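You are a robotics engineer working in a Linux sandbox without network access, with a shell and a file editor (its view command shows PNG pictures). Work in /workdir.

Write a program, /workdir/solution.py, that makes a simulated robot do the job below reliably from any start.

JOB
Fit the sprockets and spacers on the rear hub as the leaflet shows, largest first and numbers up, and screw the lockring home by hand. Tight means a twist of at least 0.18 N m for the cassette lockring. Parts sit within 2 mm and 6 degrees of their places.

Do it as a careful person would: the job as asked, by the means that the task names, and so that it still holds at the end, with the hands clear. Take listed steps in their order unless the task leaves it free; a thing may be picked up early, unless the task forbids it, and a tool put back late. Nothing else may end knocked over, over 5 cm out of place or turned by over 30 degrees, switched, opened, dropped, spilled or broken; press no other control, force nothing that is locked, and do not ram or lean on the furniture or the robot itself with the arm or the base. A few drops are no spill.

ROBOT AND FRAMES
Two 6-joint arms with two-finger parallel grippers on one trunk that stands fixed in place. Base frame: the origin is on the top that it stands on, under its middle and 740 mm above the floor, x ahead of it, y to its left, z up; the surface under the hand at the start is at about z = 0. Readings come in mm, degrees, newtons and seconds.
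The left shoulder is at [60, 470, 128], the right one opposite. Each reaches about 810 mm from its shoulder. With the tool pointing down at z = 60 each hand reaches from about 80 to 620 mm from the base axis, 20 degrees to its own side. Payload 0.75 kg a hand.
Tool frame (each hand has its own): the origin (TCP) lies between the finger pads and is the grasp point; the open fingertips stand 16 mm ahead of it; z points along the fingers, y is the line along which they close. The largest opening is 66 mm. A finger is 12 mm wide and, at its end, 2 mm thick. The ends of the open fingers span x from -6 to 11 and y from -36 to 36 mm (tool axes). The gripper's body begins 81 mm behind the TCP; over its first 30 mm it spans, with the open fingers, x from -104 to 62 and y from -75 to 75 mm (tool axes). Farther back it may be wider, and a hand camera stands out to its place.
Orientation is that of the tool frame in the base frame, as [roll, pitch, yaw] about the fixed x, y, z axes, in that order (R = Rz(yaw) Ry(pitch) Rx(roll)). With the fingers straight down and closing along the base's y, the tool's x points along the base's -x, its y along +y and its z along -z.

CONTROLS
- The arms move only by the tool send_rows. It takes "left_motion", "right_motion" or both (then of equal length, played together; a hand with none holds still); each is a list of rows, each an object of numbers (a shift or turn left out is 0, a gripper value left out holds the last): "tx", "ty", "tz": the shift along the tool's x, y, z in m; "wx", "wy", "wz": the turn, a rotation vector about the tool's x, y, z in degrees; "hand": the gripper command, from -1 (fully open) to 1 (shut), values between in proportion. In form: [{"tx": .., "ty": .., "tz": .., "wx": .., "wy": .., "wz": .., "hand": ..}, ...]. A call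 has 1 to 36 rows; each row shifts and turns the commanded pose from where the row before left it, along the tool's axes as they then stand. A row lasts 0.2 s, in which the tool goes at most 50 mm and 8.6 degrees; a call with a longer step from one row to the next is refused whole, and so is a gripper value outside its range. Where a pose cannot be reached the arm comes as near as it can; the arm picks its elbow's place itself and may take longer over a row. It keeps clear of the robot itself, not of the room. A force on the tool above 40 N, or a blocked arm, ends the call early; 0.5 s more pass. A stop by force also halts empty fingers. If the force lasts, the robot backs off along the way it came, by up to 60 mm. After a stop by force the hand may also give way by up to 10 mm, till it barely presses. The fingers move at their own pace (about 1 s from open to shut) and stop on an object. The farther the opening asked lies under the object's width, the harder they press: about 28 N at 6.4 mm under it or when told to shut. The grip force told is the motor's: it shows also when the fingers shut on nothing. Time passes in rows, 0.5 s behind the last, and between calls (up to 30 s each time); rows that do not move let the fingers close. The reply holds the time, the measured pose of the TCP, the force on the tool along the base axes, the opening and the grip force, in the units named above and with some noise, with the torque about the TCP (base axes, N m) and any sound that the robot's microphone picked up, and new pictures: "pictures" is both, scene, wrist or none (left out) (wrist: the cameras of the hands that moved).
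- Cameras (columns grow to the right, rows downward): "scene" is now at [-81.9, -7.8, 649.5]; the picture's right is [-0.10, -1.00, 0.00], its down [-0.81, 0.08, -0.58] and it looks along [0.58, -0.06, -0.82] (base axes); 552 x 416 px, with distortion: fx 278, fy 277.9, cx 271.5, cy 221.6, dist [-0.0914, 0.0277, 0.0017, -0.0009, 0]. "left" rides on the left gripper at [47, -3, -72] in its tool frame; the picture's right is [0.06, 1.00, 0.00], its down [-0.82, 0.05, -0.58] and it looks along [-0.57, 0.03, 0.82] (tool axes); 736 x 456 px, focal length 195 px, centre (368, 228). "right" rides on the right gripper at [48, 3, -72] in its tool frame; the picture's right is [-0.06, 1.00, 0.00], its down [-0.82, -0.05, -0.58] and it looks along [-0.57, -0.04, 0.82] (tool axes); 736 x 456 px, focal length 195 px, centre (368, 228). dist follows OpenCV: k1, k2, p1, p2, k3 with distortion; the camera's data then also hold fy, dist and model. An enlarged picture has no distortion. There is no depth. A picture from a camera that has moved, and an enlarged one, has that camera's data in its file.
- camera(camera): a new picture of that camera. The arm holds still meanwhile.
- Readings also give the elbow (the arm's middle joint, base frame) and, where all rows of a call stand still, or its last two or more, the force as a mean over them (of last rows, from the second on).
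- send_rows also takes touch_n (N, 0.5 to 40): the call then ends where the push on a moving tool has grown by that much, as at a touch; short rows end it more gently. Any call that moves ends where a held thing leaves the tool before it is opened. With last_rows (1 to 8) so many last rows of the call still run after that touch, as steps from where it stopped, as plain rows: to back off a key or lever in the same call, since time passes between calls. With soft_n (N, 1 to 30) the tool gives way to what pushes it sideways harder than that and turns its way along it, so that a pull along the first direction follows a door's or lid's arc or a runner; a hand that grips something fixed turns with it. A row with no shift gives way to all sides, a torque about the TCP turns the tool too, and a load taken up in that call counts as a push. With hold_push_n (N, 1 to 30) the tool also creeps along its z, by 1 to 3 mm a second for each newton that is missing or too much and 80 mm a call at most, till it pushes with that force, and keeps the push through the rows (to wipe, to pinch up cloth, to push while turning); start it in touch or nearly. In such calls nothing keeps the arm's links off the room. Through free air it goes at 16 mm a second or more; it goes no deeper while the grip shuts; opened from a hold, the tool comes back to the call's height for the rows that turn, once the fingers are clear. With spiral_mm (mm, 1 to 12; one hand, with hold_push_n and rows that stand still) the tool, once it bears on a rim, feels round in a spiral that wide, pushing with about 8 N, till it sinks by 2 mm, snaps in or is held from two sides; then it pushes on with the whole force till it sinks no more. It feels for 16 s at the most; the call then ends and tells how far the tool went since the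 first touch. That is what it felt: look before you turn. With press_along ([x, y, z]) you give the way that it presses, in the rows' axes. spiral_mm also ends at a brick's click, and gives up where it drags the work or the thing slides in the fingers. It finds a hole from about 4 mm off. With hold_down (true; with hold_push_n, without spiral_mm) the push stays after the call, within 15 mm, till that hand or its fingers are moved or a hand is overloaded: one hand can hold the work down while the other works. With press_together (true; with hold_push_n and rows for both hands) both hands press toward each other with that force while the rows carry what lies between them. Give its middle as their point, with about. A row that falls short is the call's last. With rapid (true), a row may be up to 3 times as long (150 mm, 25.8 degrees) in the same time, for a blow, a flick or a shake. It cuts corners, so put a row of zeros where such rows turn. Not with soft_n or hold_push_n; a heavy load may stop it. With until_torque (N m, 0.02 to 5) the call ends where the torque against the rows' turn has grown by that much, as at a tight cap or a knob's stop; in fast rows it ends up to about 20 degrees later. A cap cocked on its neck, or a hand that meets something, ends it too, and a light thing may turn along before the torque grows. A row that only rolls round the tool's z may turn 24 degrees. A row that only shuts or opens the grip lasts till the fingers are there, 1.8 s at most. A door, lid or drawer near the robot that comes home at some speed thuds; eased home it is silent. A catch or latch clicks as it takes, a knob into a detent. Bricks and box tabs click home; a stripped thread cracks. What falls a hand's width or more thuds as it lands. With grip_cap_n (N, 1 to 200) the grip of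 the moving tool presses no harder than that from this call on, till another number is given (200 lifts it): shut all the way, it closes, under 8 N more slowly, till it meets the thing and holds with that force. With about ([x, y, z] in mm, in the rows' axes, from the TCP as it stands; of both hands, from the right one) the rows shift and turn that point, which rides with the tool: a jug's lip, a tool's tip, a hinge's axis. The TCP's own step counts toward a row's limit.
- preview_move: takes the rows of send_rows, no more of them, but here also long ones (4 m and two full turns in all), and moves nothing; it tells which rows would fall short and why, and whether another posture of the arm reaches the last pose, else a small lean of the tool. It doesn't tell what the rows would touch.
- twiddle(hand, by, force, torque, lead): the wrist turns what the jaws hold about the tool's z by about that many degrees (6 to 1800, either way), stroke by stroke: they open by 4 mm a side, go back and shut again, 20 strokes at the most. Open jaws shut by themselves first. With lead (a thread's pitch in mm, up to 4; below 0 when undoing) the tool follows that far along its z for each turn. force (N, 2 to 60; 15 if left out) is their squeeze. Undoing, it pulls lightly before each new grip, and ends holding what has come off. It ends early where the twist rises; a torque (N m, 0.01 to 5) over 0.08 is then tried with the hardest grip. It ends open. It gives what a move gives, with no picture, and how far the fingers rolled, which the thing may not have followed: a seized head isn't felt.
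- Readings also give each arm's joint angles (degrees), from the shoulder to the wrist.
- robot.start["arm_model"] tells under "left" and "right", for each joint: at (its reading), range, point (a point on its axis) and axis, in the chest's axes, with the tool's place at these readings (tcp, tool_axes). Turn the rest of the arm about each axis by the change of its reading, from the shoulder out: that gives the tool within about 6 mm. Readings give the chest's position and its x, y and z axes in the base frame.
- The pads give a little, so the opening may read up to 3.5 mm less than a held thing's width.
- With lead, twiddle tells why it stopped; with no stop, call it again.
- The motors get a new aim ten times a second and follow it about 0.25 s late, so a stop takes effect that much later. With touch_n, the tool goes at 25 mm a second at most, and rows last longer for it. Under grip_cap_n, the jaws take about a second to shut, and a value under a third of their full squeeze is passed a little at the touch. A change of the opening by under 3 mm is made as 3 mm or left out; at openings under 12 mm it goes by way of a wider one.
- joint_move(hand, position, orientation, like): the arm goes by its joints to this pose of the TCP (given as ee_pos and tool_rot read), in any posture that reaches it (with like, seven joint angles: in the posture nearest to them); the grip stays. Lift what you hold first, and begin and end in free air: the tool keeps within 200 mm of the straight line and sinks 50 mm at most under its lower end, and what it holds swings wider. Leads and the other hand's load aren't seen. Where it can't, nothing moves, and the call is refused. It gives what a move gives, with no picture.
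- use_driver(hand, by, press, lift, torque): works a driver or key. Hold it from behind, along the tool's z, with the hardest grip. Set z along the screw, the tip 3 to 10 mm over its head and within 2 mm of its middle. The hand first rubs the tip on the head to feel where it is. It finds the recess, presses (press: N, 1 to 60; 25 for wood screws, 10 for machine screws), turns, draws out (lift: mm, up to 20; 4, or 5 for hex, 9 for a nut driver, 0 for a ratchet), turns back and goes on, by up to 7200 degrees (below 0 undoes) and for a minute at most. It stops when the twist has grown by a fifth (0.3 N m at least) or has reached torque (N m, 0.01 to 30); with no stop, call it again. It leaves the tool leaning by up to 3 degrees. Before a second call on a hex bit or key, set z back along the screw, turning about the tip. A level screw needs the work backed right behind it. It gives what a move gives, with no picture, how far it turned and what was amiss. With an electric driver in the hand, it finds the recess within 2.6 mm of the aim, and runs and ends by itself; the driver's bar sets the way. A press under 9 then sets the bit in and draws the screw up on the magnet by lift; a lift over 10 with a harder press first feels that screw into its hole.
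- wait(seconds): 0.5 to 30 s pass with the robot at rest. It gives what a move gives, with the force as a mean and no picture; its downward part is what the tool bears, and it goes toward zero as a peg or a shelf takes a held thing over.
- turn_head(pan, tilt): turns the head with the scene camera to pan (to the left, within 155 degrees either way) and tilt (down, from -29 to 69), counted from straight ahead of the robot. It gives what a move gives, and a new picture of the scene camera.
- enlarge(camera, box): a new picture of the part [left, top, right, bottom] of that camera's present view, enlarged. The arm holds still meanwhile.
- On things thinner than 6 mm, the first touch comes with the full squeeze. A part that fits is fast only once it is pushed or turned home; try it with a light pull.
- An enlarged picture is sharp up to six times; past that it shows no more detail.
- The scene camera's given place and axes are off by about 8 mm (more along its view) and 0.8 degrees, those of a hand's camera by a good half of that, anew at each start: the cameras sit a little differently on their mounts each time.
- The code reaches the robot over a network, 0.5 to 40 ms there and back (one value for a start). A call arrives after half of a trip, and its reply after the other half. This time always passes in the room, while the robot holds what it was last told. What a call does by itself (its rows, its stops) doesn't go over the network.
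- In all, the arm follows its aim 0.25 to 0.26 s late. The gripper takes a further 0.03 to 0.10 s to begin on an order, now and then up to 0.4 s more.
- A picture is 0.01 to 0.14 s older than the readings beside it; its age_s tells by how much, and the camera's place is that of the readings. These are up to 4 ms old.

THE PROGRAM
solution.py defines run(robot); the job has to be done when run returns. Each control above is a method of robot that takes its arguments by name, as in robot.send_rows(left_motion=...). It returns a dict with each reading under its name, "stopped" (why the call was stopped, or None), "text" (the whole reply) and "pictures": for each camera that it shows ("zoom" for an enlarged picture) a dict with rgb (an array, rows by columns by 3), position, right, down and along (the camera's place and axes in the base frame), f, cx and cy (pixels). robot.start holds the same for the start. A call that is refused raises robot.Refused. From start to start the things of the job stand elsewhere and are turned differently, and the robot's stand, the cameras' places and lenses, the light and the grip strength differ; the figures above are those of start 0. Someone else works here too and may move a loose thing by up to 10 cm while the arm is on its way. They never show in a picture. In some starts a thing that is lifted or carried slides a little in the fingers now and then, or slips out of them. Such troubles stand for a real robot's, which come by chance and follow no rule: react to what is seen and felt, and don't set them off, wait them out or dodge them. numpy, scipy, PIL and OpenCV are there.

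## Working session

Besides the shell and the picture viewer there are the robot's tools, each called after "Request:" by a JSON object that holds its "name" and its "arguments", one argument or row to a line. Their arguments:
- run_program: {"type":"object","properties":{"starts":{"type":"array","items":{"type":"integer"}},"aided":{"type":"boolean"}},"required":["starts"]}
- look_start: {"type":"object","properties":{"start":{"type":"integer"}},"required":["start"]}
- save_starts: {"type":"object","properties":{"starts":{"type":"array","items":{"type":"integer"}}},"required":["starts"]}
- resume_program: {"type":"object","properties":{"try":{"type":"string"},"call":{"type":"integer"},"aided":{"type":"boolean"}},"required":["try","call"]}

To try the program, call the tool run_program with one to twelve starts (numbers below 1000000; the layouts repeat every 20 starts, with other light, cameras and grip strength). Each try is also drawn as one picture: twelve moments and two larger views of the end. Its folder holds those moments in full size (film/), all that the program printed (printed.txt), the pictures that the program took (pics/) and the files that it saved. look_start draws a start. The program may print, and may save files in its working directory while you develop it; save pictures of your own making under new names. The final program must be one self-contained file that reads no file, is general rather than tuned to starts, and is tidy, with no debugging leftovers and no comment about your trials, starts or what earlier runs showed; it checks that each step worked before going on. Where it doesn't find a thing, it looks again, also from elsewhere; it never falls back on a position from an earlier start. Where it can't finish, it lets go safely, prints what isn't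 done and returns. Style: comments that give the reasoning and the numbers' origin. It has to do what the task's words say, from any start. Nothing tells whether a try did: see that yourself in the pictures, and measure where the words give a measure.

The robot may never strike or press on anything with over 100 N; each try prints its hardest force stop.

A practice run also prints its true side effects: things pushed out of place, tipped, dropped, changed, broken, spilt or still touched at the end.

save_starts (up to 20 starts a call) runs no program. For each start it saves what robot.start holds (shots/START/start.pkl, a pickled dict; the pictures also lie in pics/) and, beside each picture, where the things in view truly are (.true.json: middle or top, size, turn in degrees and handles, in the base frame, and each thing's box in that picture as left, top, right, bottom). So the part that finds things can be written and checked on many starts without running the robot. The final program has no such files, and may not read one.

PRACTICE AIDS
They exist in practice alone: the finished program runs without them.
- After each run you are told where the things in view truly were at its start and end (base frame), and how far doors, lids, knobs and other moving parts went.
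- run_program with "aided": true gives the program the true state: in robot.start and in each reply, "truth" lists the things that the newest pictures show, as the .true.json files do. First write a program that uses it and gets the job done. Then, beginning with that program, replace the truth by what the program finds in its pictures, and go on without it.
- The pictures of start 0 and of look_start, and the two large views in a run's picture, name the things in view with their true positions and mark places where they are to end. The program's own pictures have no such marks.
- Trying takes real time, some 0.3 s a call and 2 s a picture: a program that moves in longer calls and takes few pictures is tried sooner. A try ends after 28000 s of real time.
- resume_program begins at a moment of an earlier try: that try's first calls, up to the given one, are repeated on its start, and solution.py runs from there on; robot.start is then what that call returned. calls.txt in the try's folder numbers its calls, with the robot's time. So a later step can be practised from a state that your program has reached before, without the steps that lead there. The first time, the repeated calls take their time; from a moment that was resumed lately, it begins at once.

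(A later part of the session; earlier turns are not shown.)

```bash
cd /workdir && cat src/a_geom.py src/b_vision.py
```

```text
import itertools

import cv2
import numpy as np
from scipy.optimize import least_squares
from scipy.spatial.transform import Rotation

DEG = np.pi / 180
UP = np.array([0.0, 0.0, 1.0])


# ---------------------------------------------------------------------------
# Poses: 4 x 4 matrices in mm.  A twist is a shift and a rotation vector (rad).
# ---------------------------------------------------------------------------

def turn(vector):
    return cv2.Rodrigues(np.asarray(vector, float))[0]


def turn_vector(matrix):
    return Rotation.from_matrix(matrix).as_rotvec()


def pose(place=(0, 0, 0), axes=None):
    T = np.eye(4)
    T[:3, 3] = place
    if axes is not None:
        T[:3, :3] = axes
    return T


def flat_pose(x, y, z, yaw=0.0):
    return pose((x, y, z), turn(UP * yaw))


def inverse(T):
    return pose(-T[:3, :3].T @ T[:3, 3], T[:3, :3].T)


def apply(T, points):
    return np.asarray(points) @ T[:3, :3].T + T[:3, 3]


def nudged(T, twist):
    """T moved by a twist in its own axes."""
    return T @ pose(twist[:3], turn(twist[3:]))


def twist_between(A, B):
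    """The twist that nudges A into B."""
    D = inverse(A) @ B
    return np.r_[D[:3, 3], turn_vector(D[:3, :3])]


def raised(T, height):
    return pose(UP * height) @ T


def nearest_rotation(columns):
    U, _, V = np.linalg.svd(np.array(columns, float).T)
    return U @ V


def yaw_of(T):
    return np.arctan2(T[1, 0] - T[0, 1], T[0, 0] + T[1, 1])


def tilt_of(T):
    return np.arccos(np.clip(T[2, 2], -1, 1))


def wrapped(angle, period=2 * np.pi):
    return (angle + period / 2) % period - period / 2


def spread(mm, degrees):
    """Six standard deviations of a twist."""
    return np.r_[np.broadcast_to(mm, 3), np.broadcast_to(degrees, 3) * DEG]


def polar(radius, angle):
    return np.stack([radius * np.cos(angle), radius * np.sin(angle)], -1)


# ---------------------------------------------------------------------------
# Pictures and edge fitting
# ---------------------------------------------------------------------------

def blueness(rgb):
    return 4 * (rgb[..., 2] - rgb[..., 0]) / (rgb.sum(-1) + 40)


def woodiness(rgb):
    return (rgb[..., 0] - rgb[..., 2] + 0.3 * rgb[..., 1]) / 130


def redness(rgb):
    return 3 * (rgb[..., 0] - rgb[..., 1]) / (rgb.sum(-1) + 40)


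def greyness(rgb):
    return -4 * np.ptp(rgb, axis=-1) / (rgb.sum(-1) + 40)


def goldness(rgb):
    return 1.5 * (rgb[..., 0] + rgb[..., 1] - 2 * rgb[..., 2]) / (rgb.sum(-1) + 40)


class Edges:
    """Points on a thing's edges, in its own frame.

    `along` is the edge's direction, with the thing on its left as seen from the
    camera.  `tint` is a colour measure that is higher on the thing than beside
    it, or None where that depends on the background.  `wall` is how far the
    side goes down from the edge: where the side shows, its foot is the outline.
    """

    def __init__(self, points, along, tint=None, wall=0.0):
        self.points = np.array(points, float)
        self.along = along / np.linalg.norm(along, axis=1, keepdims=True)
        self.tint, self.wall = tint, wall

    def outline(self, eye):
        """The points that make the outline for a camera at `eye`."""
        if not self.wall:
            return self.points
        shows = np.sum(np.cross(self.along, UP) * (eye - self.points), 1) > 0
        return self.points - np.outer(shows, UP * self.wall)


def circle(radius, z, count, centre=(0, 0), hole=False, **looks):
    angle = np.arange(count) * 2 * np.pi / count
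    along = np.c_[-np.sin(angle), np.cos(angle), 0 * angle]
    return Edges(np.c_[polar(radius, angle) + centre, z + 0 * angle], -along if hole else along, **looks)


def polygon(corners, z, step, margin, **looks):
    """The sides of a counter-clockwise polygon, short of its corners by `margin`."""
    corners = np.c_[corners, np.full(len(corners), z)]
    points, along = [], []
    for a, b in zip(corners, np.roll(corners, -1, 0)):
        length = np.linalg.norm(b - a)
        for t in np.linspace(margin, length - margin, max(2, round(length / step))):
            points.append(a + (b - a) * t / length)
            along.append(b - a)
    return Edges(points, np.array(along), **looks)


def rectangle(x, y):
    return np.array([(-x, -y), (x, -y), (x, y), (-x, y)])


def merged(edges):
    return Edges(np.vstack([e.points for e in edges]), np.vstack([e.along for e in edges]),
                 edges[0].tint, edges[0].wall)


class View:
    """A picture, with the pose of its camera in the frame of the board."""

    def __init__(self, picture, camera):
        self.rgb = np.asarray(picture["rgb"], np.float32)
        self.camera, self.focal = camera, picture["f"]
        self.centre = np.array([picture["cx"], picture["cy"]]) - 0.5
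        self.size = np.array(self.rgb.shape[1::-1])
        self.hidden = np.zeros(self.rgb.shape[:2], np.float32)
        self.blurred = {}

    def pixels(self, in_camera):
        return self.centre + self.focal * in_camera[..., :2] / np.maximum(in_camera[..., 2:], 1.0)

    def project(self, points):
        return self.pixels(apply(inverse(self.camera), points))

    def scale(self, point):
        """Pixels per mm at a point."""
        return self.focal / max(apply(inverse(self.camera), point)[2], 20.0)

    @staticmethod
    def sample(image, pixels):
        flat = pixels.reshape(-1, 2).astype(np.float32)
        rows = np.vstack([flat, np.zeros((-len(flat) % 4096, 2), np.float32)]).reshape(-1, 4096, 2)
        values = cv2.remap(image, rows, None, cv2.INTER_LINEAR, borderMode=cv2.BORDER_REPLICATE)
        return values.reshape(-1, *image.shape[2:])[:len(flat)].reshape(pixels.shape[:-1] + image.shape[2:])

    def colour(self, pixels, blur=0.8):
        if blur not in self.blurred:
            self.blurred[blur] = cv2.GaussianBlur(self.rgb, (0, 0), blur)
        return self.sample(self.blurred[blur], pixels)

    def shows(self, pixels, margin=2.0):
        inside = np.all((pixels > margin) & (pixels < self.size - 1 - margin), -1)
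        return inside & (self.sample(self.hidden, pixels) < 0.01)

    def hide(self, corners):
        """Leave out what lies behind the convex body with these corners."""
        hull = cv2.convexHull(np.clip(self.project(corners), -9000, 9000).astype(np.int32))
        cv2.fillConvexPoly(self.hidden, hull, 1.0)

    def trace(self, points, along, poses):
        """Pixels and outward normals of edge points, for one pose or a stack of them."""
        T = inverse(self.camera) @ poses
        axes = np.swapaxes(T[..., :3, :3], -1, -2)
        in_camera = points @ axes + T[..., None, :3, 3]
        pixels = self.pixels(in_camera)
        way = self.pixels(in_camera + 0.01 * along @ axes) - pixels
        normals = way[..., ::-1] * [-1, 1] / (np.linalg.norm(way, axis=-1, keepdims=True) + 1e-12)
        return pixels, normals, self.shows(pixels) & (in_camera[..., 2] > 15)

    def match(self, edges, T, reach):
        """For each edge point, the likeliest colour step within `reach` pixels across it."""
        points = edges.outline(apply(inverse(T), self.camera[:3, 3]))
        pixels, normals, visible = self.trace(points, edges.along, T)
        points, pixels, normals = points[visible], pixels[visible], normals[visible]
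        if not len(points):
            return points, pixels, normals, 0
        across = np.arange(-np.ceil(reach) - 1, np.ceil(reach) + 1.1, 0.5)
        line = pixels[:, None] + across[:, None] * normals[:, None]
        colours = self.colour(line)
        step = np.linalg.norm(colours[:, 2:] - colours[:, :-2], axis=2)
        before, here, after = step[:, :-2], step[:, 1:-1], step[:, 2:]
        peak = (here >= before) & (here >= after) & (here > 4) & self.shows(line[:, 2:-2])
        merit = np.sqrt(here)
        if edges.tint:
            tint = edges.tint(colours)
            merit = np.sqrt(np.clip(tint[:, :-4] - tint[:, 4:], 0, None))
            peak &= merit > 0.2
        merit = peak * merit * np.exp(-0.5 * (across[2:-2] / reach) ** 2)
        best = np.arange(len(points)), merit.argmax(1)
        curve = np.minimum(before[best] - 2 * here[best] + after[best], -1e-6)
        shift = across[best[1] + 2] + 0.25 * (before[best] - after[best]) / curve
        found = peak[best]
        return points[found], (pixels + shift[:, None] * normals)[found], normals[found], len(points)

    def score(self, shape, poses, slack):
        """How well each of many poses puts the shape on colour steps, give or take `slack` pixels."""
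        total = 0.0
        for edges in shape:
            points = edges.outline(apply(inverse(poses[len(poses) // 2]), self.camera[:3, 3]))
            pixels, normals, visible = self.trace(points, edges.along, poses)
            blur = round(max(1.0, slack / 2))
            inner, outer = (self.colour(pixels + side * slack * normals, blur) for side in (-1, 1))
            if edges.tint:
                step = edges.tint(inner) - edges.tint(outer)
            else:
                step = np.linalg.norm(inner - outer, axis=-1) / 150
            total = total + np.sum(visible * np.clip(step, -0.1, 0.5), -1)
        return total


class Fit:
    """The pose at which a shape's edges meet those in the pictures.

    `sights` pairs views with shapes (lists of Edges), `doubt` is the spread of
    the guess and `reaches` the narrowing search, in mm.  `share` is the part of
    the visible points that found their edge, `weight` the information matrix.
    """

    def __init__(self, sights, guess, doubt, reaches, start=None):
        T = guess if start is None else start
        for reach in reaches:
            matches, self.visible = [], 0
            for view, shape in sights:
                span = np.clip(reach * view.scale(T[:3, 3]), 2.0, 40.0)
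                for edges in shape:
                    *match, visible = view.match(edges, T, span)
                    matches.append((view, max(0.4, 0.2 * span), *match))
                    self.visible += visible
            for _ in range(4):
                self.weight, self.found = np.zeros((6, 6)), 0
                pull = twist_between(guess, T) / doubt ** 2
                for view, noise, points, pixels, normals in matches:
                    to_camera = inverse(view.camera) @ T
                    seen = apply(to_camera, points)
                    miss = np.sum((view.pixels(seen) - pixels) * normals, 1)
                    slope = np.c_[normals, -np.sum(normals * seen[:, :2], 1) / seen[:, 2]]
                    slope = (slope * view.focal / seen[:, 2:]) @ to_camera[:3, :3]
                    slope = np.c_[slope, np.cross(points, slope)]
                    # Neighbouring points err alike, so each counts as no better than a pixel.
                    trust = 1 / (1 + (miss / noise) ** 2) ** 2 / max(1.0, noise) ** 2
                    self.weight += slope.T @ (slope * trust[:, None])
                    pull += slope.T @ (miss * trust)
                    self.found += np.sum(np.abs(miss) < 0.8)
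                T = nudged(T, -np.linalg.solve(self.weight + np.diag(doubt ** -2.0), pull))
        self.pose = T
        self.share = self.found / max(self.visible, 1)
        values, vectors = np.linalg.eigh(self.weight)
        self.root = np.sqrt(np.maximum(values, 0))[:, None] * vectors.T
```

```bash
cd /workdir && cat src/c_arm.py src/d_models.py src/e_cal.py
```

```text
# ---------------------------------------------------------------------------
# The arms
# ---------------------------------------------------------------------------

class Trouble(Exception):
    """A step did not work out."""


TIP = 16.0  # the fingertips stand this far ahead of the tool's origin

# A finger in the tool's frame, with y counted from its pad: two convex bodies round it.
FINGER_BODIES = [
    np.array([(9, -1, 17), (-2.5, -1, 17), (9, 3, 17), (-2.5, 3, 17),
              (19, 2, -35), (-21, 2, -35), (19, 26, -35), (-21, 26, -35)]),
    np.array([(x, y, z) for x in (-24, 24) for y in (-8, 47) for z in (-35, -62)])]


def hand_axes(heading, lean, camera_ahead):
    """Tool axes with the fingers leaning by `lean` from straight down toward `heading`.

    They close across the heading.  The camera is on the side that they lean
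    toward (it then looks nearly straight down), or on the other.
    """
    down = np.diag([1.0, -1.0, -1.0]) if camera_ahead else np.diag([-1.0, 1.0, -1.0])
    return turn(UP * heading) @ turn([0, -lean, 0]) @ down


def tips_at(place, axes):
    """The tool pose that puts the point between the fingertips at `place`."""
    return pose(np.asarray(place, float) - TIP * axes[:, 2], axes)


def tips_of(tool):
    return apply(tool, (0, 0, TIP))


def hand_for(opening):
    """The gripper command for an opening in mm."""
    return float(np.clip(1 - opening / 33.0, -1, 1))


def stride(twist):
    """The length of a step in mm; a row may go 50 mm or 8.6 degrees, so a radian counts as 300."""
    return max(np.linalg.norm(twist[:3]), 300 * np.linalg.norm(twist[3:]))


def eased(rows):
    """Shares of a way, easing in and out, that go no faster than it would in so many even rows."""
    t = np.linspace(0, 1, max(1, int(np.ceil(1.6 * rows))) + 1)[1:]
    return t * t * (3 - 2 * t)


def camera_pose(picture):
    return pose(picture["position"], nearest_rotation([picture[k] for k in ("right", "down", "along")]))


class Arm:
    """One arm: its joints as they read, where the hand then truly is, and its moves.

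    The true hand is found by a calibration of 16 numbers: the zero of each joint,
    the camera's seat, and the place and turn of the board against the base.
    """

    JOINTS = [0, 1, 3, 4, 5, 6]  # the third reading belongs to no joint
    DOUBT = np.r_[np.array([1, 1, 1, 3, 3, 4]) * DEG, spread((4, 4, 8), 0.5), [20, 20, 1.5, 0.06]]
    # Friction leaves each moving joint this far behind its command (measured).
    LAG = np.array([0.12, 0.6, 0.28, 0.1, 0.1, 0.06]) * DEG

    def __init__(self, robot, side):
        self.robot, self.side, self.sign = robot, side, 1 if side == "left" else -1
        start = robot.start
        model = start["arm_model"][side]
        chest = pose(start["chest position"], nearest_rotation(start["chest axes"]))
        self.q0 = np.array(model["at"])[self.JOINTS] * DEG
        self.limits = np.array(model["range"])[self.JOINTS] * DEG
        self.pivots = apply(chest, np.array(model["point"])[self.JOINTS])
        self.axes = np.array(model["axis"])[self.JOINTS] @ chest[:3, :3].T
        self.axes /= np.linalg.norm(self.axes, axis=1, keepdims=True)
        self.tool0 = chest @ pose(model["tcp"], nearest_rotation(model["tool_axes"]))
        self.board = np.eye(4)
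        self.calibration = np.zeros(len(self.DOUBT))
        self.bias = np.zeros(3)
        self.take(start)
        self.lens = {key: start["pictures"][side][key] for key in ("f", "cx", "cy")}
        self.lens["size"] = np.array(start["pictures"][side]["rgb"].shape[1::-1])
        self.mount = inverse(self.chain(self.q)[0]) @ camera_pose(start["pictures"][side])
        self.aim = self.q.copy()  # the command, as far as it is known

    # Kinematics

    def chain(self, q):
        """The tool's pose in the base frame, and its Jacobian."""
        T, axes, pivots = np.eye(4), [], []
        for axis, pivot, angle in zip(self.axes, self.pivots, q - self.q0):
            axes.append(T[:3, :3] @ axis)
            pivots.append(apply(T, pivot))
            R = turn(axis * angle)
            T = T @ pose(pivot - R @ pivot, R)
        T = T @ self.tool0
        return T, np.vstack([np.cross(axes, T[:3, 3] - pivots).T, np.transpose(axes)])

    def tool(self, q=None, calibration=None):
        """The true pose of the tool in the frame of the board."""
        q = self.q if q is None else q
        c = self.calibration if calibration is None else calibration
        return inverse(self.board @ flat_pose(*c[12:])) @ self.chain(q + c[:6])[0]

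    def seat(self, calibration=None):
        """The true pose of the camera in the tool's frame."""
        c = self.calibration if calibration is None else calibration
        return nudged(self.mount, c[6:12])

    def solve(self, goal, q, true=True):
        """Joint readings near q that put the tool at `goal`, or None."""
        lever = np.array([1, 1, 1, 200, 200, 200])
        if true:
            goal = self.board @ flat_pose(*self.calibration[12:]) @ goal
        for _ in range(50):
            T, jacobian = self.chain(q + true * self.calibration[:6])
            miss = lever * np.r_[goal[:3, 3] - T[:3, 3], turn_vector(goal[:3, :3] @ T[:3, :3].T)]
            if np.linalg.norm(miss) < 0.005:
                return q
            jacobian = jacobian * lever[:, None]
            step = np.linalg.solve(jacobian.T @ jacobian + np.eye(6), jacobian.T @ miss)
            q = q + step * min(1.0, 0.3 / np.abs(step).max())
        return None

    def trimmed(self, goal):
        """Joint readings that put the fingertips at those of `goal`, with the sticky shoulder left as it is."""
        others = np.eye(6)[[0, 2, 3, 4, 5]]

        def misses(change):
            tool = self.tool(self.q + change @ others)
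            return np.r_[tips_of(tool) - tips_of(goal), 40 * twist_between(tool, goal)[3:]]
        return self.q + least_squares(misses, np.zeros(5)).x @ others

    def room(self, q, caution=1.0):
        """How far the joints are from a limit, a stretched elbow or a straight wrist."""
        if q is None:
            return -np.inf
        margins = np.array([np.min(q - self.limits[:, 0]), np.min(self.limits[:, 1] - q), q[2], np.pi - q[2], q[4]])
        return np.min(margins - caution * np.array([2, 2, 24, 22, 14]) * DEG)

    def posture(self, goal):
        """The elbow-up posture for a pose, or None if there is none."""
        for roll in (0.0, 2.0, -2.0):
            q = self.solve(goal, np.r_[self.q0[0], 0.0, 80 * DEG, 0.0, 80 * DEG, roll])
            if q is not None:
                q[5] = wrapped(q[5])
                return q if self.room(q) > 0 else None
        return None

    def reconcile(self, pairs):
        """Find the camera's told seat, and the constant by which the told tool and camera disagree."""
        rows = np.vstack([np.c_[tool[:3, :3], np.eye(3)] for tool, _ in pairs] + [0.1 * np.eye(6)[3:]])
        shifts = np.concatenate([camera[:3, 3] - tool[:3, 3] for tool, camera in pairs] + [np.zeros(3)])
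        place, self.bias = np.linalg.lstsq(rows, shifts, rcond=None)[0].reshape(2, 3)
        self.mount = pose(place, nearest_rotation(sum(camera[:3, :3].T @ tool[:3, :3] for tool, camera in pairs)))

    def calibrate(self, sights):
        """Fit the calibration to the camera's sights of the board.  Returns how far each is missed."""
        def misses(c):
            rows = [c / self.DOUBT]
            for q, camera, root in sights:
                rows.append(root @ twist_between(np.eye(4), self.tool(q, c) @ self.seat(c) @ inverse(camera)))
            return np.concatenate(rows)
        result = least_squares(misses, self.calibration, x_scale=self.DOUBT, max_nfev=12)
        self.calibration = result.x
        return np.linalg.norm(result.fun[len(self.DOUBT):].reshape(-1, 6), axis=1)

    # Readings and pictures

    def take(self, reply):
        side = self.side
        axes = Rotation.from_euler("xyz", reply[side + "_tool_rot"], degrees=True).as_matrix()
        q = np.array(reply[side + "_joint angles"])[self.JOINTS] * DEG
        self.reading = pose(reply[side + "_ee_pos"], axes)
        exact = self.solve(pose(self.bias) @ self.reading, q, true=False)
        self.q = q if exact is None else exact  # the pose is told more finely than the joints
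        self.opening = reply[side + "_opening"]
        self.force = np.array(reply[side + "_force"])
        self.reply = reply

    def view(self, picture):
        self.q = self.joints_for(picture, self.q)
        return self.view_from(picture, self.q, self.opening)

    def joints_for(self, picture, near):
        q = self.solve(camera_pose(picture) @ inverse(self.mount), near, true=False)
        return near if q is None else q

    def view_from(self, picture, q, opening):
        view = View(picture, self.tool(q) @ self.seat())
        for side in (-1, 1):
            for body in FINGER_BODIES:
                view.hide(apply(self.tool(q), (body + [0, opening / 2, 0]) * [1, side, 1]))
        return view

    def look_at(self, point, radius):
        """An enlarged picture of a ball round a point."""
        lens, size = self.lens, self.lens["size"]
        x, y, z = apply(inverse(self.tool() @ self.seat()), point)
        if z < 20:
            raise Trouble("the %s camera faces away from what it should see" % self.side)
        centre = np.array([lens["cx"], lens["cy"]]) + lens["f"] * np.array([x, y]) / z
        # Past six times an enlargement shows no more.
        half = size / 2 * np.clip(2 * radius * lens["f"] * np.linalg.norm([x, y, z]) / z ** 2 / size[1], 1 / 6, 1)
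        centre = np.clip(centre, half, size - half)
        box = [int(round(v)) for v in np.r_[centre - half, centre + half]]
        return self.view(self.robot.enlarge(camera=self.side, box=box)["pictures"]["zoom"])

    # Moves

    def send(self, aims, hand=None, rest=2, **options):
        """Command these joint values, a row each, and rest.  Returns why it stopped, or None."""
        rows, before = [], self.chain(self.aim)[0]
        for self.aim in aims:
            after = self.chain(self.aim)[0]
            step = twist_between(before, after) / [1000, 1000, 1000, DEG, DEG, DEG]
            rows.append(dict(zip(("tx", "ty", "tz", "wx", "wy", "wz"), map(float, step))))
            before = after
        rows += [{} for _ in range(rest)]
        if hand is not None:
            rows[0]["hand"] = hand
        for first in range(0, len(rows), 36):
            try:
                self.take(self.robot.send_rows(**{self.side + "_motion": rows[first:first + 36]}, **options))
            except self.robot.Refused as refusal:
                self.aim = self.q.copy()
                raise Trouble("a move of the %s arm was refused: %s" % (self.side, refusal))
            if self.reply["stopped"]:
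                self.aim = self.q.copy()
                return self.reply["stopped"]
        if np.linalg.norm(twist_between(before, self.chain(self.q)[0])[:3]) > 35:
            self.aim = self.q.copy()
            return "it fell short"
        return None

    def follow(self, path, **options):
        """Take the joints through a path, leading each by its lag."""
        start, aims = self.q, []
        lead = np.clip(self.aim - self.q, -self.LAG, self.LAG)
        for before, q in zip([start] + path, path):
            lead = np.clip(lead + 4 * (q - before), -self.LAG, self.LAG)
            aims.append(q + lead)
        stopped = self.send(aims, **options)
        if stopped:
            raise Trouble("the %s arm was stopped: %s" % (self.side, stopped))
        return lead

    def path(self, poses):
        """The joint values for a row of poses, with more rows put in where a step is too long."""
        path, before = [self.q], self.tool()
        for goal in poses:
            twist = twist_between(before, goal)
            count = 1 + int(stride(twist) / 36)
            for share in np.arange(1, count + 1) / count:
                path.append(self.solve(nudged(before, twist * share), path[-1]))
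                if self.room(path[-1], 0.3) < 0:
                    raise Trouble("the %s arm cannot reach that far" % self.side)
            before = goal
        return path[1:]

    def line(self, goal, speed):
        """The joint path of a straight move; `speed` in mm a row."""
        start = self.tool()
        twist = twist_between(start, goal)
        return self.path([nudged(start, twist * share) for share in eased(stride(twist) / speed)])

    def swing(self, goal, speed=40.0):
        """The path straight through joint space to the joint values `goal`."""
        poses = [self.chain(q)[0] for q in np.linspace(self.q, goal, 11)]
        length = 10 * max(stride(twist_between(a, b)) for a, b in zip(poses, poses[1:]))
        return [self.q + (goal - self.q) * share for share in eased(length / speed)]

    def go(self, path, **options):
        """A move through free air, which also tells how the command lies against the readings."""
        lead = self.follow(path, **options)
        self.aim = self.aim + 0.7 * (self.q + lead - self.aim)

    def move(self, goal, speed=30.0, **options):
        self.go(self.line(goal, speed), **options)

    def through(self, poses):
        """Command a row for each pose, whether or not the hand can follow: it gives by about 1.5 N a mm."""
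        self.follow(self.path(poses))

    def grip(self, opening):
        """Ask for an opening in mm; the fingers take a second from open to shut."""
        self.send([], hand=hand_for(opening), rest=4 + int(abs(opening - self.opening) / 13))

    def relax(self):
        """Take back the command to where the hand is, so that it does not spring on when it lets go."""
        self.send([self.q])

    def roll(self, degrees, pace, **options):
        """Turn the wrist alone, `pace` degrees a row."""
        shares = np.linspace(0, 1, int(np.ceil(abs(degrees) / pace)) + 1)[1:]
        return self.send([self.aim + np.eye(6)[5] * degrees * DEG * share for share in shares], **options)

# ---------------------------------------------------------------------------
# The work board and the parts, measured in enlarged pictures.  The board's frame
# has its origin under the board's middle, on the table, with x away from the robot.
# ---------------------------------------------------------------------------

BOARD_TOP = 30.0
BOARD_HALF = (130.0, 270.0)
PEG_TOP = 52.0
RIB_TOP = 48.0  # the parts rest on ribs round the pegs
PEGS = [(45, 175), (-80, 89), (60, -215), (-80, 157), (-65, -115), (-80, 225), (55, -110), (-65, -210)]
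HUB_PLACE = (30.0, 0.0)
HUB_TOP = 153.0
SPLINE_PITCH = 40 * DEG

MAT = polygon(rectangle(129.6, 269.6) + (0.3, 0), BOARD_TOP, 5, 5, tint=blueness)
FRAME = polygon(rectangle(49.15, 59.15) + HUB_PLACE, 37.8, 4, 3, tint=lambda rgb: -blueness(rgb))
ROUGH_BOARD = [polygon(rectangle(*BOARD_HALF), BOARD_TOP, 18, 5, tint=blueness),
               merged([circle(13.9, PEG_TOP, 7, peg, tint=woodiness) for peg in PEGS[1:]])]


def teeth(count, z, wall):
    """A sprocket's outline, for a 12.7 mm chain, with a gap toward -y."""
    tip = 6.35 / np.sin(np.pi / count) + 1.7

    def outline(u):
        depth = np.interp(np.abs(u - np.round(u)), [0, .06, .12, .18, .25, .32, .38, .44, .5],
                          [5.16, 4.97, 4.57, 3.62, 2.18, 0.93, 0.05, 0, 0])
        return np.c_[polar(tip - depth, (u / count - 0.25) * 2 * np.pi), z + 0 * u]
    u = np.add.outer(np.arange(count), [-.45, -.3, -.2, -.09, 0, .09, .2, .3, .45]).ravel()
    return Edges(outline(u), outline(u + 0.015) - outline(u - 0.015), wall=wall)


def bore(z):
    """The splined bore: nine notches, one toward -y."""
    points, along = [], []
    for notch in np.arange(9) * SPLINE_PITCH - np.pi / 2:
        for radius, degrees in ((17.44, -5), (17.44, 0), (17.44, 5), (16.25, 15), (16.25, 20), (16.25, 25)):
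            points.append(polar(radius, notch + degrees * DEG))
            along.append(polar(1, notch + (degrees - 90) * DEG))
        for side in (-1, 1):
            points.append(polar(16.9, notch + side * 10.1 * DEG))
            along.append(polar(side, notch + side * 10.1 * DEG))
    flat = np.zeros(len(points))
    return Edges(np.c_[points, flat + z], np.c_[along, flat])


def hexagon(apothem, z):
    return polygon(polar(apothem / np.cos(30 * DEG), (np.arange(6) * 60 - 90) * DEG), z, 0.8, 0.8)


# The axle's nut in the recess of the hub, from the middle of the hub's top.  It shows through a held ring.
NUT = [hexagon(5.65, -2.0), hexagon(6.52, -2.7)]


def scene_colours(picture, points):
    """The colours that the head's camera sees at points of the base frame, and where they tell anything."""
    seen = apply(inverse(camera_pose(picture)), points)
    flat = seen[..., :2] / np.maximum(seen[..., 2:], 1.0)
    square = np.minimum(np.sum(flat ** 2, -1, keepdims=True), 2.0)
    view, distortion = View(picture, np.eye(4)), picture["dist"]
    pixels = view.centre + view.focal * flat * (1 + distortion[0] * square + distortion[1] * square ** 2)
    rgb = view.colour(pixels)
    return rgb, view.shows(pixels) & (rgb.mean(-1) > 35)  # the arms are black


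def find_board(picture):
    """How well the head's camera shows a blue board, and its pose in the base frame, to about 15 mm."""
    cell = 4.0
    x, y = np.meshgrid(np.arange(-100, 800, cell), np.arange(-600, 600, cell), indexing="ij")
    rgb, lit = scene_colours(picture, np.dstack([x, y, BOARD_TOP + 0 * x]))
    blue = np.where(lit, np.where(blueness(rgb) > 0.3, 1.0, -1.0), 0.0).astype(np.float32)
    best = (0.0, None)
    u, v = np.meshgrid(*[np.arange(-85, 86) * cell] * 2, indexing="ij")
    for yaw in np.arange(-30, 31, 2) * DEG:
        beyond = np.maximum(np.abs(u * np.cos(yaw) + v * np.sin(yaw)) - BOARD_HALF[0],
                            np.abs(v * np.cos(yaw) - u * np.sin(yaw)) - BOARD_HALF[1])
        band = (-np.sign(beyond) * (np.abs(beyond) < 24)).astype(np.float32)
        merit = cv2.filter2D(blue, -1, band, borderType=cv2.BORDER_CONSTANT) / np.abs(band).sum()
        at = np.unravel_index(merit.argmax(), merit.shape)
        if merit[at] > best[0]:
            best = (merit[at], flat_pose(x[at], y[at], 0, yaw))
    return best


def fit_board(view, search):
    """Fit the mat and the vise's frame, first trying turns of the camera up to `search` degrees."""
    eye = view.camera[:3, 3]
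    far = np.sum(np.cross(FRAME.along, UP) * (eye - FRAME.points), 1) < 0  # the near sides show their foot
    shape = [MAT, Edges(FRAME.points[far], FRAME.along[far], FRAME.tint)]
    view.hide([(HUB_PLACE[0] + x, HUB_PLACE[1] + y, z) for x in (-32, 32) for y in (-32, 32) for z in (40, HUB_TOP)])
    if not search:
        return Fit([(view, shape)], np.eye(4), spread(40, 10), (2, 1, 1))
    steps = np.arange(-search, search + 0.1, 2) * DEG
    poses = np.array([view.camera @ pose((0, 0, z), turn((a, b, c))) @ inverse(view.camera)
                      for z in (-12, 0, 12) for a in steps for b in steps for c in steps])
    starts = poses[np.argsort(-view.score(ROUGH_BOARD, poses, 4.0))[:4]]
    fits = [Fit([(view, shape)], np.eye(4), spread(40, 10), (10, 6, 3, 1, 1), start) for start in starts]
    return max(fits, key=lambda fit: fit.found)


# ---------------------------------------------------------------------------
# Getting about, and calibrating a hand against the board
# ---------------------------------------------------------------------------

TRAVEL_HEIGHT = HUB_TOP + 27  # of the fingertips: clears the hub with a part in hand and a sagging arm


def aloft(tool):
    return raised(tool, max(0.0, TRAVEL_HEIGHT - tips_of(tool)[2]))


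def azimuth(arm, place):
    """The direction from the arm's shoulder to a place."""
    x, y = np.asarray(place[:2]) - apply(inverse(arm.board), arm.pivots[0])[:2]
    return np.arctan2(y, x)


def overhead(arm, tool):
    """That pose, raised to the travel height.  Where the arm does not reach it, the hand leans a little."""
    tool = aloft(tool)
    across = np.r_[polar(1, azimuth(arm, tips_of(tool)) - 90 * DEG), 0]
    leaning = [tips_at(tips_of(tool), turn(across * lean * DEG) @ tool[:3, :3]) for lean in (0, 6, -6, 12, -12, 18)]
    return next((goal for goal in leaning if arm.posture(goal) is not None), tool)


def rise(arm):
    if tips_of(arm.tool())[2] < TRAVEL_HEIGHT - 8:
        arm.move(overhead(arm, arm.tool()))


def travel(arm, goal, **options):
    """Go to a pose: straight if it is close by, else up, over everything and down."""
    if tips_of(goal)[2] >= TRAVEL_HEIGHT:
        goal = overhead(arm, goal)
    twist = twist_between(arm.tool(), goal)
    if np.linalg.norm(twist[:3]) > 45 or np.linalg.norm(twist[3:]) > 20 * DEG:
        q = arm.posture(overhead(arm, goal))
        if q is None:
            raise Trouble("the %s arm cannot reach that far" % arm.side)
        rise(arm)
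        arm.go(arm.swing(q), **options)
    arm.move(goal, **options)


def settle(arm, goal, across, height):
    """Move slowly, and correct until the fingertips are within so many mm: the joints stick and slip."""
    for attempt in range(8):
        miss = tips_of(arm.tool()) - tips_of(goal)
        square = np.linalg.norm(twist_between(arm.tool(), goal)[3:]) < 2 * DEG
        if square and np.linalg.norm(miss[:2]) < across and abs(miss[2]) < height:
            return
        if attempt and arm.force[2] > 9:
            break  # the fingers rest on something
        if attempt and square and np.linalg.norm(miss) < 6:
            arm.go([arm.trimmed(goal)])
        else:
            arm.move(goal, 4)
    log('   not settled', tips_of(arm.tool()) - tips_of(goal), arm.force)  # dbg


def park(arm, camera_ahead=True):
    """Put the hand to its own side, high up and out of the other's way."""
    axes = hand_axes(-0.1 * arm.sign, 0.35, camera_ahead)
    rise(arm)
    arm.go(arm.swing(arm.posture(inverse(arm.board) @ pose((270, 280 * arm.sign, 230), axes))))


def reaches(arm, goals, room):
    return all(arm.room(arm.posture(goal)) > room for goal in goals)


def heading_for(arm, goals, preferred):
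    """The heading near the preferred one that keeps the joints well off their limits at all `goals`."""
    def merit(heading):
        postures = [arm.posture(goal) for goal in goals(heading)]
        room = min(arm.room(q) for q in postures)
        if room < 0:
            return -np.inf
        return min(room, 8 * DEG) - 0.2 * abs(heading - preferred)
    for span in (40, 176):
        best = max(preferred + np.arange(-span, span + 1, 8) * DEG, key=merit)
        if merit(best) > -np.inf:
            return best
    raise Trouble("the %s arm finds no posture" % arm.side)


# Where the left hand looks at the board from (mirrored for the right): the place of the
# fingertips, heading, lean, camera ahead.  They vary every joint over its working range.
STATIONS = [(-70, 120, 230, 10, 0, False), (-90, 170, 140, 60, -15, False), (-60, 110, 200, -60, 5, False),
            (-50, 40, 200, 0, 25, False), (-20, 40, 200, 30, 30, True), (-40, 170, 130, 40, 20, True),
            (20, 170, 140, 70, 0, True)]


def sight(arm, shot, search):
    """What a picture tells of the camera's pose against the board."""
    view = arm.view_from(*shot)
    fit = fit_board(view, search)
    log('   station share %.2f found %d' % (fit.share, fit.found))  # dbg
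    return shot[1], inverse(fit.pose) @ view.camera, fit.root


def calibrate(arm):
    """Look at the board from several postures until the hand's true place is known.  True if it is."""
    shots, pairs, sights = [], [], []
    arm.calibration = np.zeros_like(arm.calibration)
    for x, y, z, heading, lean, camera_ahead in STATIONS:
        place = (x, y * arm.sign, z)
        axes = hand_axes(azimuth(arm, place) + arm.sign * heading * DEG, lean * DEG, camera_ahead)
        q = arm.posture(tips_at(place, axes))
        if q is None:
            continue
        arm.go(arm.swing(q))
        picture = arm.robot.camera(camera=arm.side)["pictures"][arm.side]
        pairs.append((arm.reading, camera_pose(picture)))
        shots.append((picture, arm.joints_for(picture, arm.q), arm.opening))
        # The hand starts up to 6 degrees off; each picture narrows that down.
        sights.append(sight(arm, shots[-1], (8, 6, 4, 4, 2, 2, 2)[len(sights)]))
        arm.calibrate(sights)
    arm.reconcile(pairs)
    shots = [(picture, arm.joints_for(picture, q), opening) for picture, q, opening in shots]
    arm.calibrate([(shot[1], *seen[1:]) for shot, seen in zip(shots, sights)])
    # Fit all pictures again, from where the calibration now puts them.
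    misses = arm.calibrate([sight(arm, shot, 0) for shot in shots])
    log(arm.side, 'calibrated', misses)  # dbg
    # Right fits agree to within some 6 standard deviations; a wrong edge is off by tens.
    return len(misses) >= 5 and misses.max() < 15
```

```bash
cd /workdir && cat src/f_parts.py src/g_see.py
```

```text
# ---------------------------------------------------------------------------
# The parts and the ways to hold them
# ---------------------------------------------------------------------------

class Grip:
    """A way to take a ring.

    The tool's point `pad` (x, z) goes to the ring's point `hold` (along the hand's heading,
    across it, up); by default that is the fingertips' lowest corner.  The shut fingers then
    stand `width` apart.  `play` is how much lower and higher the ring may safely sit in them.
    """

    def __init__(self, hold, width, lean, camera_ahead=True, pad=None, play=(-2.5, 2.2), wedged=False):
        x, z = pad or (-1.7 if camera_ahead else 8.3, TIP)
        self.pad = np.array([x, 0, z])
        self.tool = pose(hold, hand_axes(0, lean * DEG, camera_ahead)) @ pose(-self.pad)
        self.width, self.play, self.wedged = width, play, wedged
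        self.side, self.depth = np.sign(hold[1]), -hold[2]
        self.open = min(width + 11, 66)

    def at(self, ring, heading, ahead=0.0, above=0.0):
        """The tool's pose at a ring, or so far ahead of and above that."""
        return ring @ flat_pose(0, 0, 0, heading - yaw_of(ring)) @ flat_pose(ahead, 0, above) @ self.tool

    def release(self, arm, above):
        """Open the fingers and take them off the ring."""
        arm.grip(min(self.width + 8, 66))
        for way in [(8, 0, 0)] * self.wedged + [(0, 0, above)]:
            arm.move(arm.tool() @ inverse(self.tool) @ pose(way) @ self.tool, 10)

    def fingers(self, tool):
        """Points on the ends of the open fingers."""
        return apply(tool, [(3, side * self.open / 2, z) for side in (-1, 1) for z in (TIP, self.pad[2])])


class Hold:
    """A ring in the fingers; `ring` is its pose in the tool's frame."""

    def __init__(self, grip, ring, heading):
        self.grip, self.bearing, self.taken_at = grip, heading - yaw_of(ring), ring[2, 3]
        self.ring = self.meant = inverse(grip.at(ring, heading)) @ ring
        # A ring goes over a post tilted.  Held by its wall, it has that side high, so that
        # pressing down levels it; held across, it has the side away from the hand high.
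        self.way = flat_pose(0, 0, 0, self.bearing + grip.side * 90 * DEG)

    def holds(self, arm):
        """Whether the fingers stand as far apart as they should with the ring between them."""
        return abs(arm.opening - self.grip.width) < min(4.0, 0.6 * self.grip.width)

    def over(self, post, ahead, across, above, tilt):
        """The tool pose that holds the ring so far from a post's top; `ahead` is toward its high side."""
        ring = post @ self.way @ pose((ahead, across, above), turn((0, -tilt * DEG, 0))) @ inverse(self.way)
        return ring @ inverse(self.ring)

    def against(self, post, tool):
        """The ring's pose against a post, in those same directions."""
        return inverse(post @ self.way) @ tool @ self.ring @ self.way


BORE = 16.8  # the mean radius of the bores


class Part:
    """A ring-shaped part; its origin is the middle of its underside.

    `sides` holds the edges of its top and of its underside, outline first, and `rough` circles that fit it at any turn.
    `radius` is that of its top and `reach` its greatest.  `home` is where it is laid
    out and `seat` the height at which it belongs on the hub.  `boss` is how far a collar
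    or thread stands out under its rim.  If it lies upside down, `flipped` is set and
    `pose` is the one that puts the rim where it is.
    """

    teeth = boss = 0

    def __init__(self, name, radius, thickness, home, seat, grip):
        self.name, self.thickness, self.seat, self.grip = name, thickness, seat, grip
        self.radius = self.reach = radius
        self.home = self.pose = flat_pose(*home)
        self.side = "left" if home[1] >= 0 else "right"
        self.hold, self.strayed, self.flipped = None, False, False

    @property
    def shape(self):
        return self.sides[-1 if self.flipped else 0]

    def reversal(self):
        """The motion that turns it over and leaves its rim in place."""
        return pose(UP * (self.thickness + self.boss), np.diag([-1, 1, -1]))

    def post(self, place, turned):
        """The pose for it at a place.  Sprockets are laid out in line with the hub's
        splines and keep that turn; a plain ring may take any."""
        return flat_pose(*place, 0.0 if self.teeth else turned)

    def underside(self):
        return np.vstack([circle(self.reach - 3, 0, 12).points, circle(BORE + 2, 0, 8).points])

    def stray_grips(self):
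        """Grips with one finger in the bore and one outside; the shallower ones work on the bare mat."""
        wall = self.radius - BORE
        return [Grip((lean / 9 - 5, side * (BORE + wall / 2), low), wall - 1, lean, camera_ahead)
                for low in {self.thickness - 5, max(self.thickness - 5, -1)}
                for lean in (3, 18, 33) for side in (-1, 1) for camera_ahead in (True, False)]


class Sprocket(Part):
    def __init__(self, name, count, thickness, peg, seat, grip, boss=0):
        pitch = 6.35 / np.sin(np.pi / count)  # the radius of the pitch circle
        super().__init__(name, pitch + 0.4, thickness, (*peg, RIB_TOP), seat, grip)
        self.teeth, self.boss = count, boss
        self.sides = [[teeth(count, thickness, 2), bore(z)] for z in (thickness, thickness + boss)]
        self.rough = [circle(radius, thickness, points, hole=hole, tint=tint) for tint in (greyness, None)
                      for radius, points, hole in ((pitch - 0.9, 24, False), (BORE, 12, True))]


class Cluster(Sprocket):
    """The three largest sprockets, of 28, 24 and 21 teeth, which are joined."""

    def __init__(self, peg, seat):
        # They are too wide for the hand and are taken by their wall, the inner finger
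        # 5 mm down the bore.  That leaves 7 mm of the bore free for the hub.
        super().__init__("sprocket cluster", 21, 12.2, peg, seat, Grip((-4.8, 29.3, 7.4), 27.5, 8, play=(-1.2, 3)))
        self.reach = 59
        self.sides = [[teeth(28, 2.2, 2.2), teeth(21, 12.2, 0), bore(12.2)]]
        self.rough.append(circle(55.8, 2.2, 24, tint=greyness))


class Spacer(Part):
    def __init__(self, name, peg, seat):
        super().__init__(name, 20.85, 2.8, (*peg, RIB_TOP), seat, Grip((-1.5, 0, -4.2), 40.4, 24))
        self.sides = [[circle(20.85, 2.8, 72, tint=redness, wall=2.8),
                       circle(17.6, 2.8, 72, hole=True, tint=redness, wall=2.8)]]
        self.rough = [circle(22.5, 2.8, 24, tint=redness), circle(16.0, 2.8, 24, hole=True, tint=redness)]


class Lockring(Part):
    boss = 7

    def __init__(self, place, seat):
        # It is held upright and on the axis of the wrist, which turns it.
        super().__init__("lockring", 19.6, 13.5, (*place, BOARD_TOP), seat, Grip((0, 0, 9.5), 37.6, 0, False, (0, TIP)))
        self.sides = [[circle(19.6, 13.4, 60), circle(10.5, 13.5, 48, hole=True)],
                      [circle(19.6, 13.4, 24), circle(10.4, 20.5, 36, hole=True), circle(13.75, 20.5, 72)]]
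        self.rough = [circle(19.6, 13.4, 24, tint=goldness), circle(10.5, 13.4, 16, hole=True)]

    def stray_grips(self):
        return [Grip((lean / 9 - 5, 0, 8), 37.6, lean, camera_ahead)
                for lean in (3, 18, 33) for camera_ahead in (True, False)]


def cassette():
    """The parts in the leaflet's order.  The hand leans so that its camera looks down on them."""
    # The 17-tooth is 70 mm across, 4 more than the hand opens.  The open fingers reach past its
    # middle and are drawn back until it wedges between their rear edges.
    wedge = Grip((4.5, 0, -1.5), 65, 35, pad=(-8.4, -3), wedged=True)
    return [Cluster(PEGS[0], 122),
            Spacer("first spacer", PEGS[1], 134),
            Sprocket("17-tooth sprocket", 17, 2, PEGS[2], 137, wedge),
            Spacer("second spacer", PEGS[3], 139),
            Sprocket("15-tooth sprocket", 15, 2, PEGS[4], 142, Grip((-1.5, 0, -4.5), 61.7, 28)),
            Spacer("third spacer", PEGS[5], 144),
            Sprocket("13-tooth sprocket", 13, 2, PEGS[6], 147, Grip((-1.5, 0, -4.2), 53.8, 28)),
            # The fingertips must stay above the collar's foot, or they stand on the 13-tooth.
            Sprocket("collared sprocket", 11, 5, PEGS[7], 149, Grip((-1.5, 0, 0.8), 45.8, 28, play=(-1.2, 2.3)), 3),
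            Lockring((-82, 0), 147)]


class Relief:
    """How high the board and the things on it stand, on a grid of millimetres, with 2 to spare."""

    def __init__(self, parts, board):
        discs = [(HUB_PLACE, 30, 116), (HUB_PLACE, 17.5, HUB_TOP)]  # the flanges and the splines
        for place, radius in (((0, 0, 0), 55), ((60, 470, 0), 100), ((60, -470, 0), 100)):  # the trunk and the shoulders
            discs.append((apply(inverse(board), place)[:2], radius, 400))
        for peg in PEGS:
            discs += [(peg, 22, RIB_TOP), (peg, 15, PEG_TOP)]
        for part in parts:
            x, y, z = part.pose[:3, 3]
            discs += [((x, y), part.reach, z + min(part.thickness, 7.2)), ((x, y), part.radius, z + part.thickness)]
        x, y = np.ogrid[-700:700, -700:700]
        self.tops = np.where(x > 200, 265.0, 0.0) + 0 * y  # the leaflet stands behind the board
        for (u, v), half, top in (((0, 0), BOARD_HALF, BOARD_TOP), (HUB_PLACE, (51, 61), 38), (HUB_PLACE, (42, 52), 48)):
            self.tops = np.maximum(self.tops, top * ((np.abs(x - u) < half[0]) & (np.abs(y - v) < half[1])))
        for (u, v), radius, top in discs:
            self.tops = np.maximum(self.tops, top * (np.hypot(x - u, y - v) < radius + 2))

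    def under(self, points):
        cells = np.clip(np.rint(points[..., :2]).astype(int) + 700, 0, 1399)
        return self.tops[cells[..., 0], cells[..., 1]]

    def clearance(self, tool, opening):
        """How far the hand stays clear.  Its tips may touch; farther up it should keep some way off."""
        sections = [(16, (-2, 8.5), (0, 3)), (0, (-7.5, 12), (0, 9)), (-18, (-14, 0, 15), (0, 17)),
                    (-35, (-21, 0, 19), (0, 26)), (-60, (-24, 0, 24), (0, 24, 47))]
        fingers = [(x, side * (opening / 2 + y), z) for z, xs, ys in sections for x in xs for y in ys for side in (-1, 1)]
        # The gripper's body is a cross: the fingers' rail, a block on one side and the camera on the other.
        rail = [(x, y, -81) for x in np.linspace(-28, 28, 5) for y in np.linspace(-75, 75, 11)]
        block = [(x, y, -81) for x in np.linspace(-104, -40, 6) for y in np.linspace(-26, 26, 5)]
        camera = [(x, y, -60) for x in (38, 52, 66) for y in (-16, 0, 16)]
        hand = np.array(fingers + rail + block + camera)
        points = apply(tool, hand)
        return np.min(points[:, 2] - self.under(points) - np.clip(0.15 * (TIP - hand[:, 2]), 0, 8) + 3)


# ---------------------------------------------------------------------------
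# Seeing the parts.  A right fit finds 50 to 95 % of its edge points, a wrong one under 40.
# ---------------------------------------------------------------------------

REACHES = (3, 2, 1.2, 0.7, 0.4, 0.4)


def apart(A, B):
    """The level distance between two poses, or between a stack of poses and one."""
    return np.linalg.norm(A[..., :2, 3] - B[:2, 3], axis=-1)


def likeliest(view, shape, poses, slack, count=1):
    """The poses that score best, with a slack in mm."""
    pixels = max(1.0, slack * view.scale(poses[len(poses) // 2, :3, 3]))
    return poses[np.argsort(-view.score(shape, poses, pixels))[:count]]


def scattered(centre, doubt, count):
    """Motions that scatter a thing at random round the pose `centre`."""
    twists = np.random.default_rng(0).normal(size=(count, 6)) * doubt
    poses = np.tile(np.eye(4), (count, 1, 1))
    poses[:, :3, :3], poses[:, :3, 3] = Rotation.from_rotvec(twists[:, 3:]).as_matrix(), twists[:, :3]
    return centre @ poses @ inverse(centre)


def best_of(fits):
    return max(fits, key=lambda fit: fit.found)


def see_hub(view, hub):
    """The hub's place, if its nut shows: the vise slides by a millimetre or so in its frame."""
    shifts = np.arange(-2.4, 2.5, 0.3)
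    start, = likeliest(view, NUT, np.array([flat_pose(x, y, 0) @ hub for x in shifts for y in shifts]), 0.0)
    fit = Fit([(view, NUT)], start, spread((0.5, 0.5, 0.1), (0.01, 0.01, 1)), (0.4, 0.3))
    note(view, NUT, fit, 'hub')  # dbg
    return flat_pose(*fit.pose[:2, 3], HUB_TOP) if fit.share > 0.35 else hub


def see_at_home(view, part):
    """Fit a part that lies level in its place, give or take its play on the peg."""
    shifts = np.arange(-4, 4.1)
    turns = yaw_of(part.pose) + np.arange(-9, 10, 3) * DEG if part.teeth else (0.0,)
    poses = np.array([part.home @ flat_pose(x, y, 0, a) for x in shifts for y in shifts for a in turns])
    start, = likeliest(view, part.sides[0], poses, 0.6)
    return Fit([(view, part.sides[0])], start, spread((3, 3, 0.7), (0.5, 0.5, 5)), REACHES[2:])


def see_on_hub(view, part, hub):
    """Fit a part that sits level on the hub, at any height.  The hub fills the bore, so that is left out."""
    shape = part.shape if isinstance(part, Lockring) else part.shape[:-1]
    # A toothed outline is easily mistaken for those under it, so it is only tried on the hub's axis.
    shifts = (0.0,) if part.teeth else np.arange(-2, 2.1, 0.5)
    poses = np.array([flat_pose(x, y, z - HUB_TOP) @ hub
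                      for x in shifts for y in shifts for z in np.arange(part.seat - 1, HUB_TOP + 2)])
    return best_of(Fit([(view, shape)], start, spread((1, 1, 3), 3), REACHES[2:])
                   for start in likeliest(view, shape, poses, 0.3, 3))


def see_in_hand(view, part, guess, pad):
    """Fit a held part, which may have slid, or swung about the finger pads."""
    def fit_from(start):
        return Fit([(view, part.shape)], start, spread(3, 6), REACHES)
    near = fit_from(guess)
    if near.share > 0.7:
        return near
    starts = list(likeliest(view, part.shape, scattered(pad, spread((2, 1, 2), (6, 8, 3)), 4000) @ guess, 0.8, 5))
    if part.teeth:
        starts += [guess @ flat_pose(0, 0, 0, a * DEG) for a in (-16, -12, -8, -4, 4, 8, 12, 16)]
    other = best_of(map(fit_from, starts))
    # A ring looks much the same at the mirrored tilt, so another pose must be clearly better.
    return other if other.found > 1.2 * near.found else near


def see_anyhow(view, part, poses):
    """Fit a part at any tilt and turn, from the likeliest of many rough poses."""
    top = part.sides[0]

    def fit_from(start, shape):
        return Fit([(view, shape)], start, spread(5, 10), REACHES)
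    fits = []
    for start in likeliest(view, part.rough, poses, 3.2, 8):
        start = Fit([(view, part.rough if part.teeth else top)], start, spread(6, 12), (5, 4, 3)).pose
        if part.teeth:
            turns = np.array([flat_pose(0, 0, 0, a * DEG) for a in np.arange(0, 54, 1.5)])
            start, = likeliest(view, top[:-1], start @ turns, 1.0)
        fits.append(fit_from(start, top))
    fit = best_of(fits)
    if part.teeth:
        # The teeth fit at every pitch; the nine notches of the bore tell which is right.
        turns = np.array([flat_pose(0, 0, 0, k * 2 * np.pi / part.teeth) for k in range(part.teeth)])
        fits = [fit_from(start, top) for start in likeliest(view, top, fit.pose @ turns, 0.3, 6)]
        # Where the pattern repeats, the part has most likely turned least.
        fit = max(fits, key=lambda fit: fit.found - 2 * abs(wrapped(yaw_of(fit.pose) - yaw_of(part.pose))))
    return fit


def see_number(view, part, T):
    """How plainly a number shows on a sprocket's face, its angle from where it belongs, and how much is in view."""
    root = part.radius - 4.5  # just inside the gaps between the teeth
    x, y = np.meshgrid(*[np.arange(-root, root, 0.25)] * 2)
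    face = (np.hypot(x, y) > 18.4) & (np.hypot(x, y) < root)
    pixels = view.project(apply(T, np.dstack([x, y, part.thickness + 0 * x])))
    seen = face & view.shows(pixels)
    light = (seen * np.log(view.colour(pixels).mean(-1) + 10)).astype(np.float32)
    # Its strokes are dark and under 1.5 mm wide, and it fills some 5 mm square, toward -x.
    strokes = seen * cv2.morphologyEx(light, cv2.MORPH_BLACKHAT, np.ones((7, 7)))
    plainness = cv2.blur(np.clip(strokes - 0.04, 0, 0.2), (20, 20))
    at = np.unravel_index(plainness.argmax(), plainness.shape)
    return plainness[at], np.arctan2(-y[at], -x[at]), seen.sum() / face.sum()


def see_side(view, part, fit):
    """From a fit of the part's top: a better fit, and whether it lies upside down (as before, if that does not show).

    A number also tells which tooth is which.
    """
    if part.boss:
        starts = [fit.pose @ flat_pose(0, 0, z) for z in (0, -part.boss, part.boss)]
        tops, undersides = ([Fit([(view, shape)], start, spread(3, 4), REACHES[2:]) for start in starts]
                            for shape in part.sides)
        upright, flipped = best_of([fit] + tops), best_of(undersides)
        log('  upright %d flipped %d' % (upright.found, flipped.found))  # dbg
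        # Upside down, the underside's edges find half as many points again as the top's.
        return (flipped, True) if flipped.found > 1.2 * upright.found else (upright, False)
    if part.teeth and not isinstance(part, Cluster):
        plainness, angle, in_view = see_number(view, part, fit.pose)
        log('  number %.3f at %.0f, in view %.2f' % (plainness, angle / DEG, in_view))  # dbg
        # A number scores 0.04 to 0.13 and a blank face under 0.01, or 0.04 with a finger and its shadow on it.
        if plainness > (0.02 if in_view > 0.95 else 0.05):
            fit.pose = fit.pose @ flat_pose(0, 0, 0, angle - wrapped(angle, 2 * np.pi / part.teeth))
            return fit, False
        if in_view > 0.95:
            return fit, True
    return fit, part.flipped


def resting_poses(part, place, span, relief):
    """Poses in which a part may have come to rest round a place: flat, or leaning on something."""
    shifts = np.arange(-span, span + 1, 3.0)
    places = np.stack(np.meshgrid(shifts, shifts, 0.0), -1).reshape(-1, 3) + np.r_[place, 0]
    tilts = [(0, 0)] + [(tilt, way) for tilt in (12, 25, 40) for way in range(0, 360, 45)]
    stacks = []
    for tilt, way in tilts:
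        poses = np.tile(pose(axes=turn(np.r_[polar(tilt * DEG, way * DEG), 0])), (len(places), 1, 1))
        points = apply(poses[0], part.underside())
        poses[:, :3, 3] = places
        poses[:, 2, 3] = np.max(relief.under(places[:, None] + points) - points[:, 2], 1)
        stacks.append(poses)
    # It may also have slid on along the mat, under the rim of another part.
    under = stacks[0].copy()
    under[:, 2, 3] = np.minimum(under[:, 2, 3], BOARD_TOP)
    return stacks + [under]


def changes(before, after, board, part):
    """Places where the head's camera sees something new of the part's size, the plainest first."""
    cell = 3.0
    x, y = np.meshgrid(np.arange(-400, 200, cell), np.arange(-550, 550, cell), indexing="ij")
    z = BOARD_TOP * ((np.abs(x) < BOARD_HALF[0] + 15) & (np.abs(y) < BOARD_HALF[1] + 10))
    (old, was_lit), (new, lit) = (scene_colours(picture, apply(board, np.dstack([x, y, z]))) for picture in (before, after))
    lit = cv2.erode((lit & was_lit).astype(np.uint8), np.ones((5, 5))) > 0
    new = new * np.median(old[lit] / np.maximum(new[lit], 1), 0)

    def novelty(cells):
        near = np.ones((cells, cells))
        return np.linalg.norm(new - np.clip(new, cv2.erode(old, near), cv2.dilate(old, near)), axis=-1)
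    # A colour only counts as new if no cell near by had it.  Beside the board the arms show,
    # and they do not park exactly alike, so there "near by" is wider.
    step = np.where(z > 0, novelty(3), novelty(13))
    change = lit * np.clip(step / 30 - 0.25, 0, 1)
    # The place that the part has left has changed as well.
    eye = apply(inverse(board), after["position"])
    u, v, _ = eye + (part.home[:3, 3] - eye) * (eye[2] - BOARD_TOP) / (eye[2] - part.home[2, 3] - part.thickness / 2)
    change[np.hypot(x - u, y - v) < 1.15 * part.reach + 8] *= 0.15
    size = 2 * int(part.reach / cell + 1) + 1
    merit = cv2.filter2D(change, -1, cv2.getStructuringElement(cv2.MORPH_ELLIPSE, (size, size)).astype(float))
    places = []
    for _ in range(4):
        at = np.unravel_index(merit.argmax(), merit.shape)
        places.append(np.array([x[at], y[at]]))
        log('   change', places[-1], '%.0f' % merit[at])  # dbg
        merit[np.hypot(x - x[at], y - y[at]) < part.reach + 15] = 0
    return places
```

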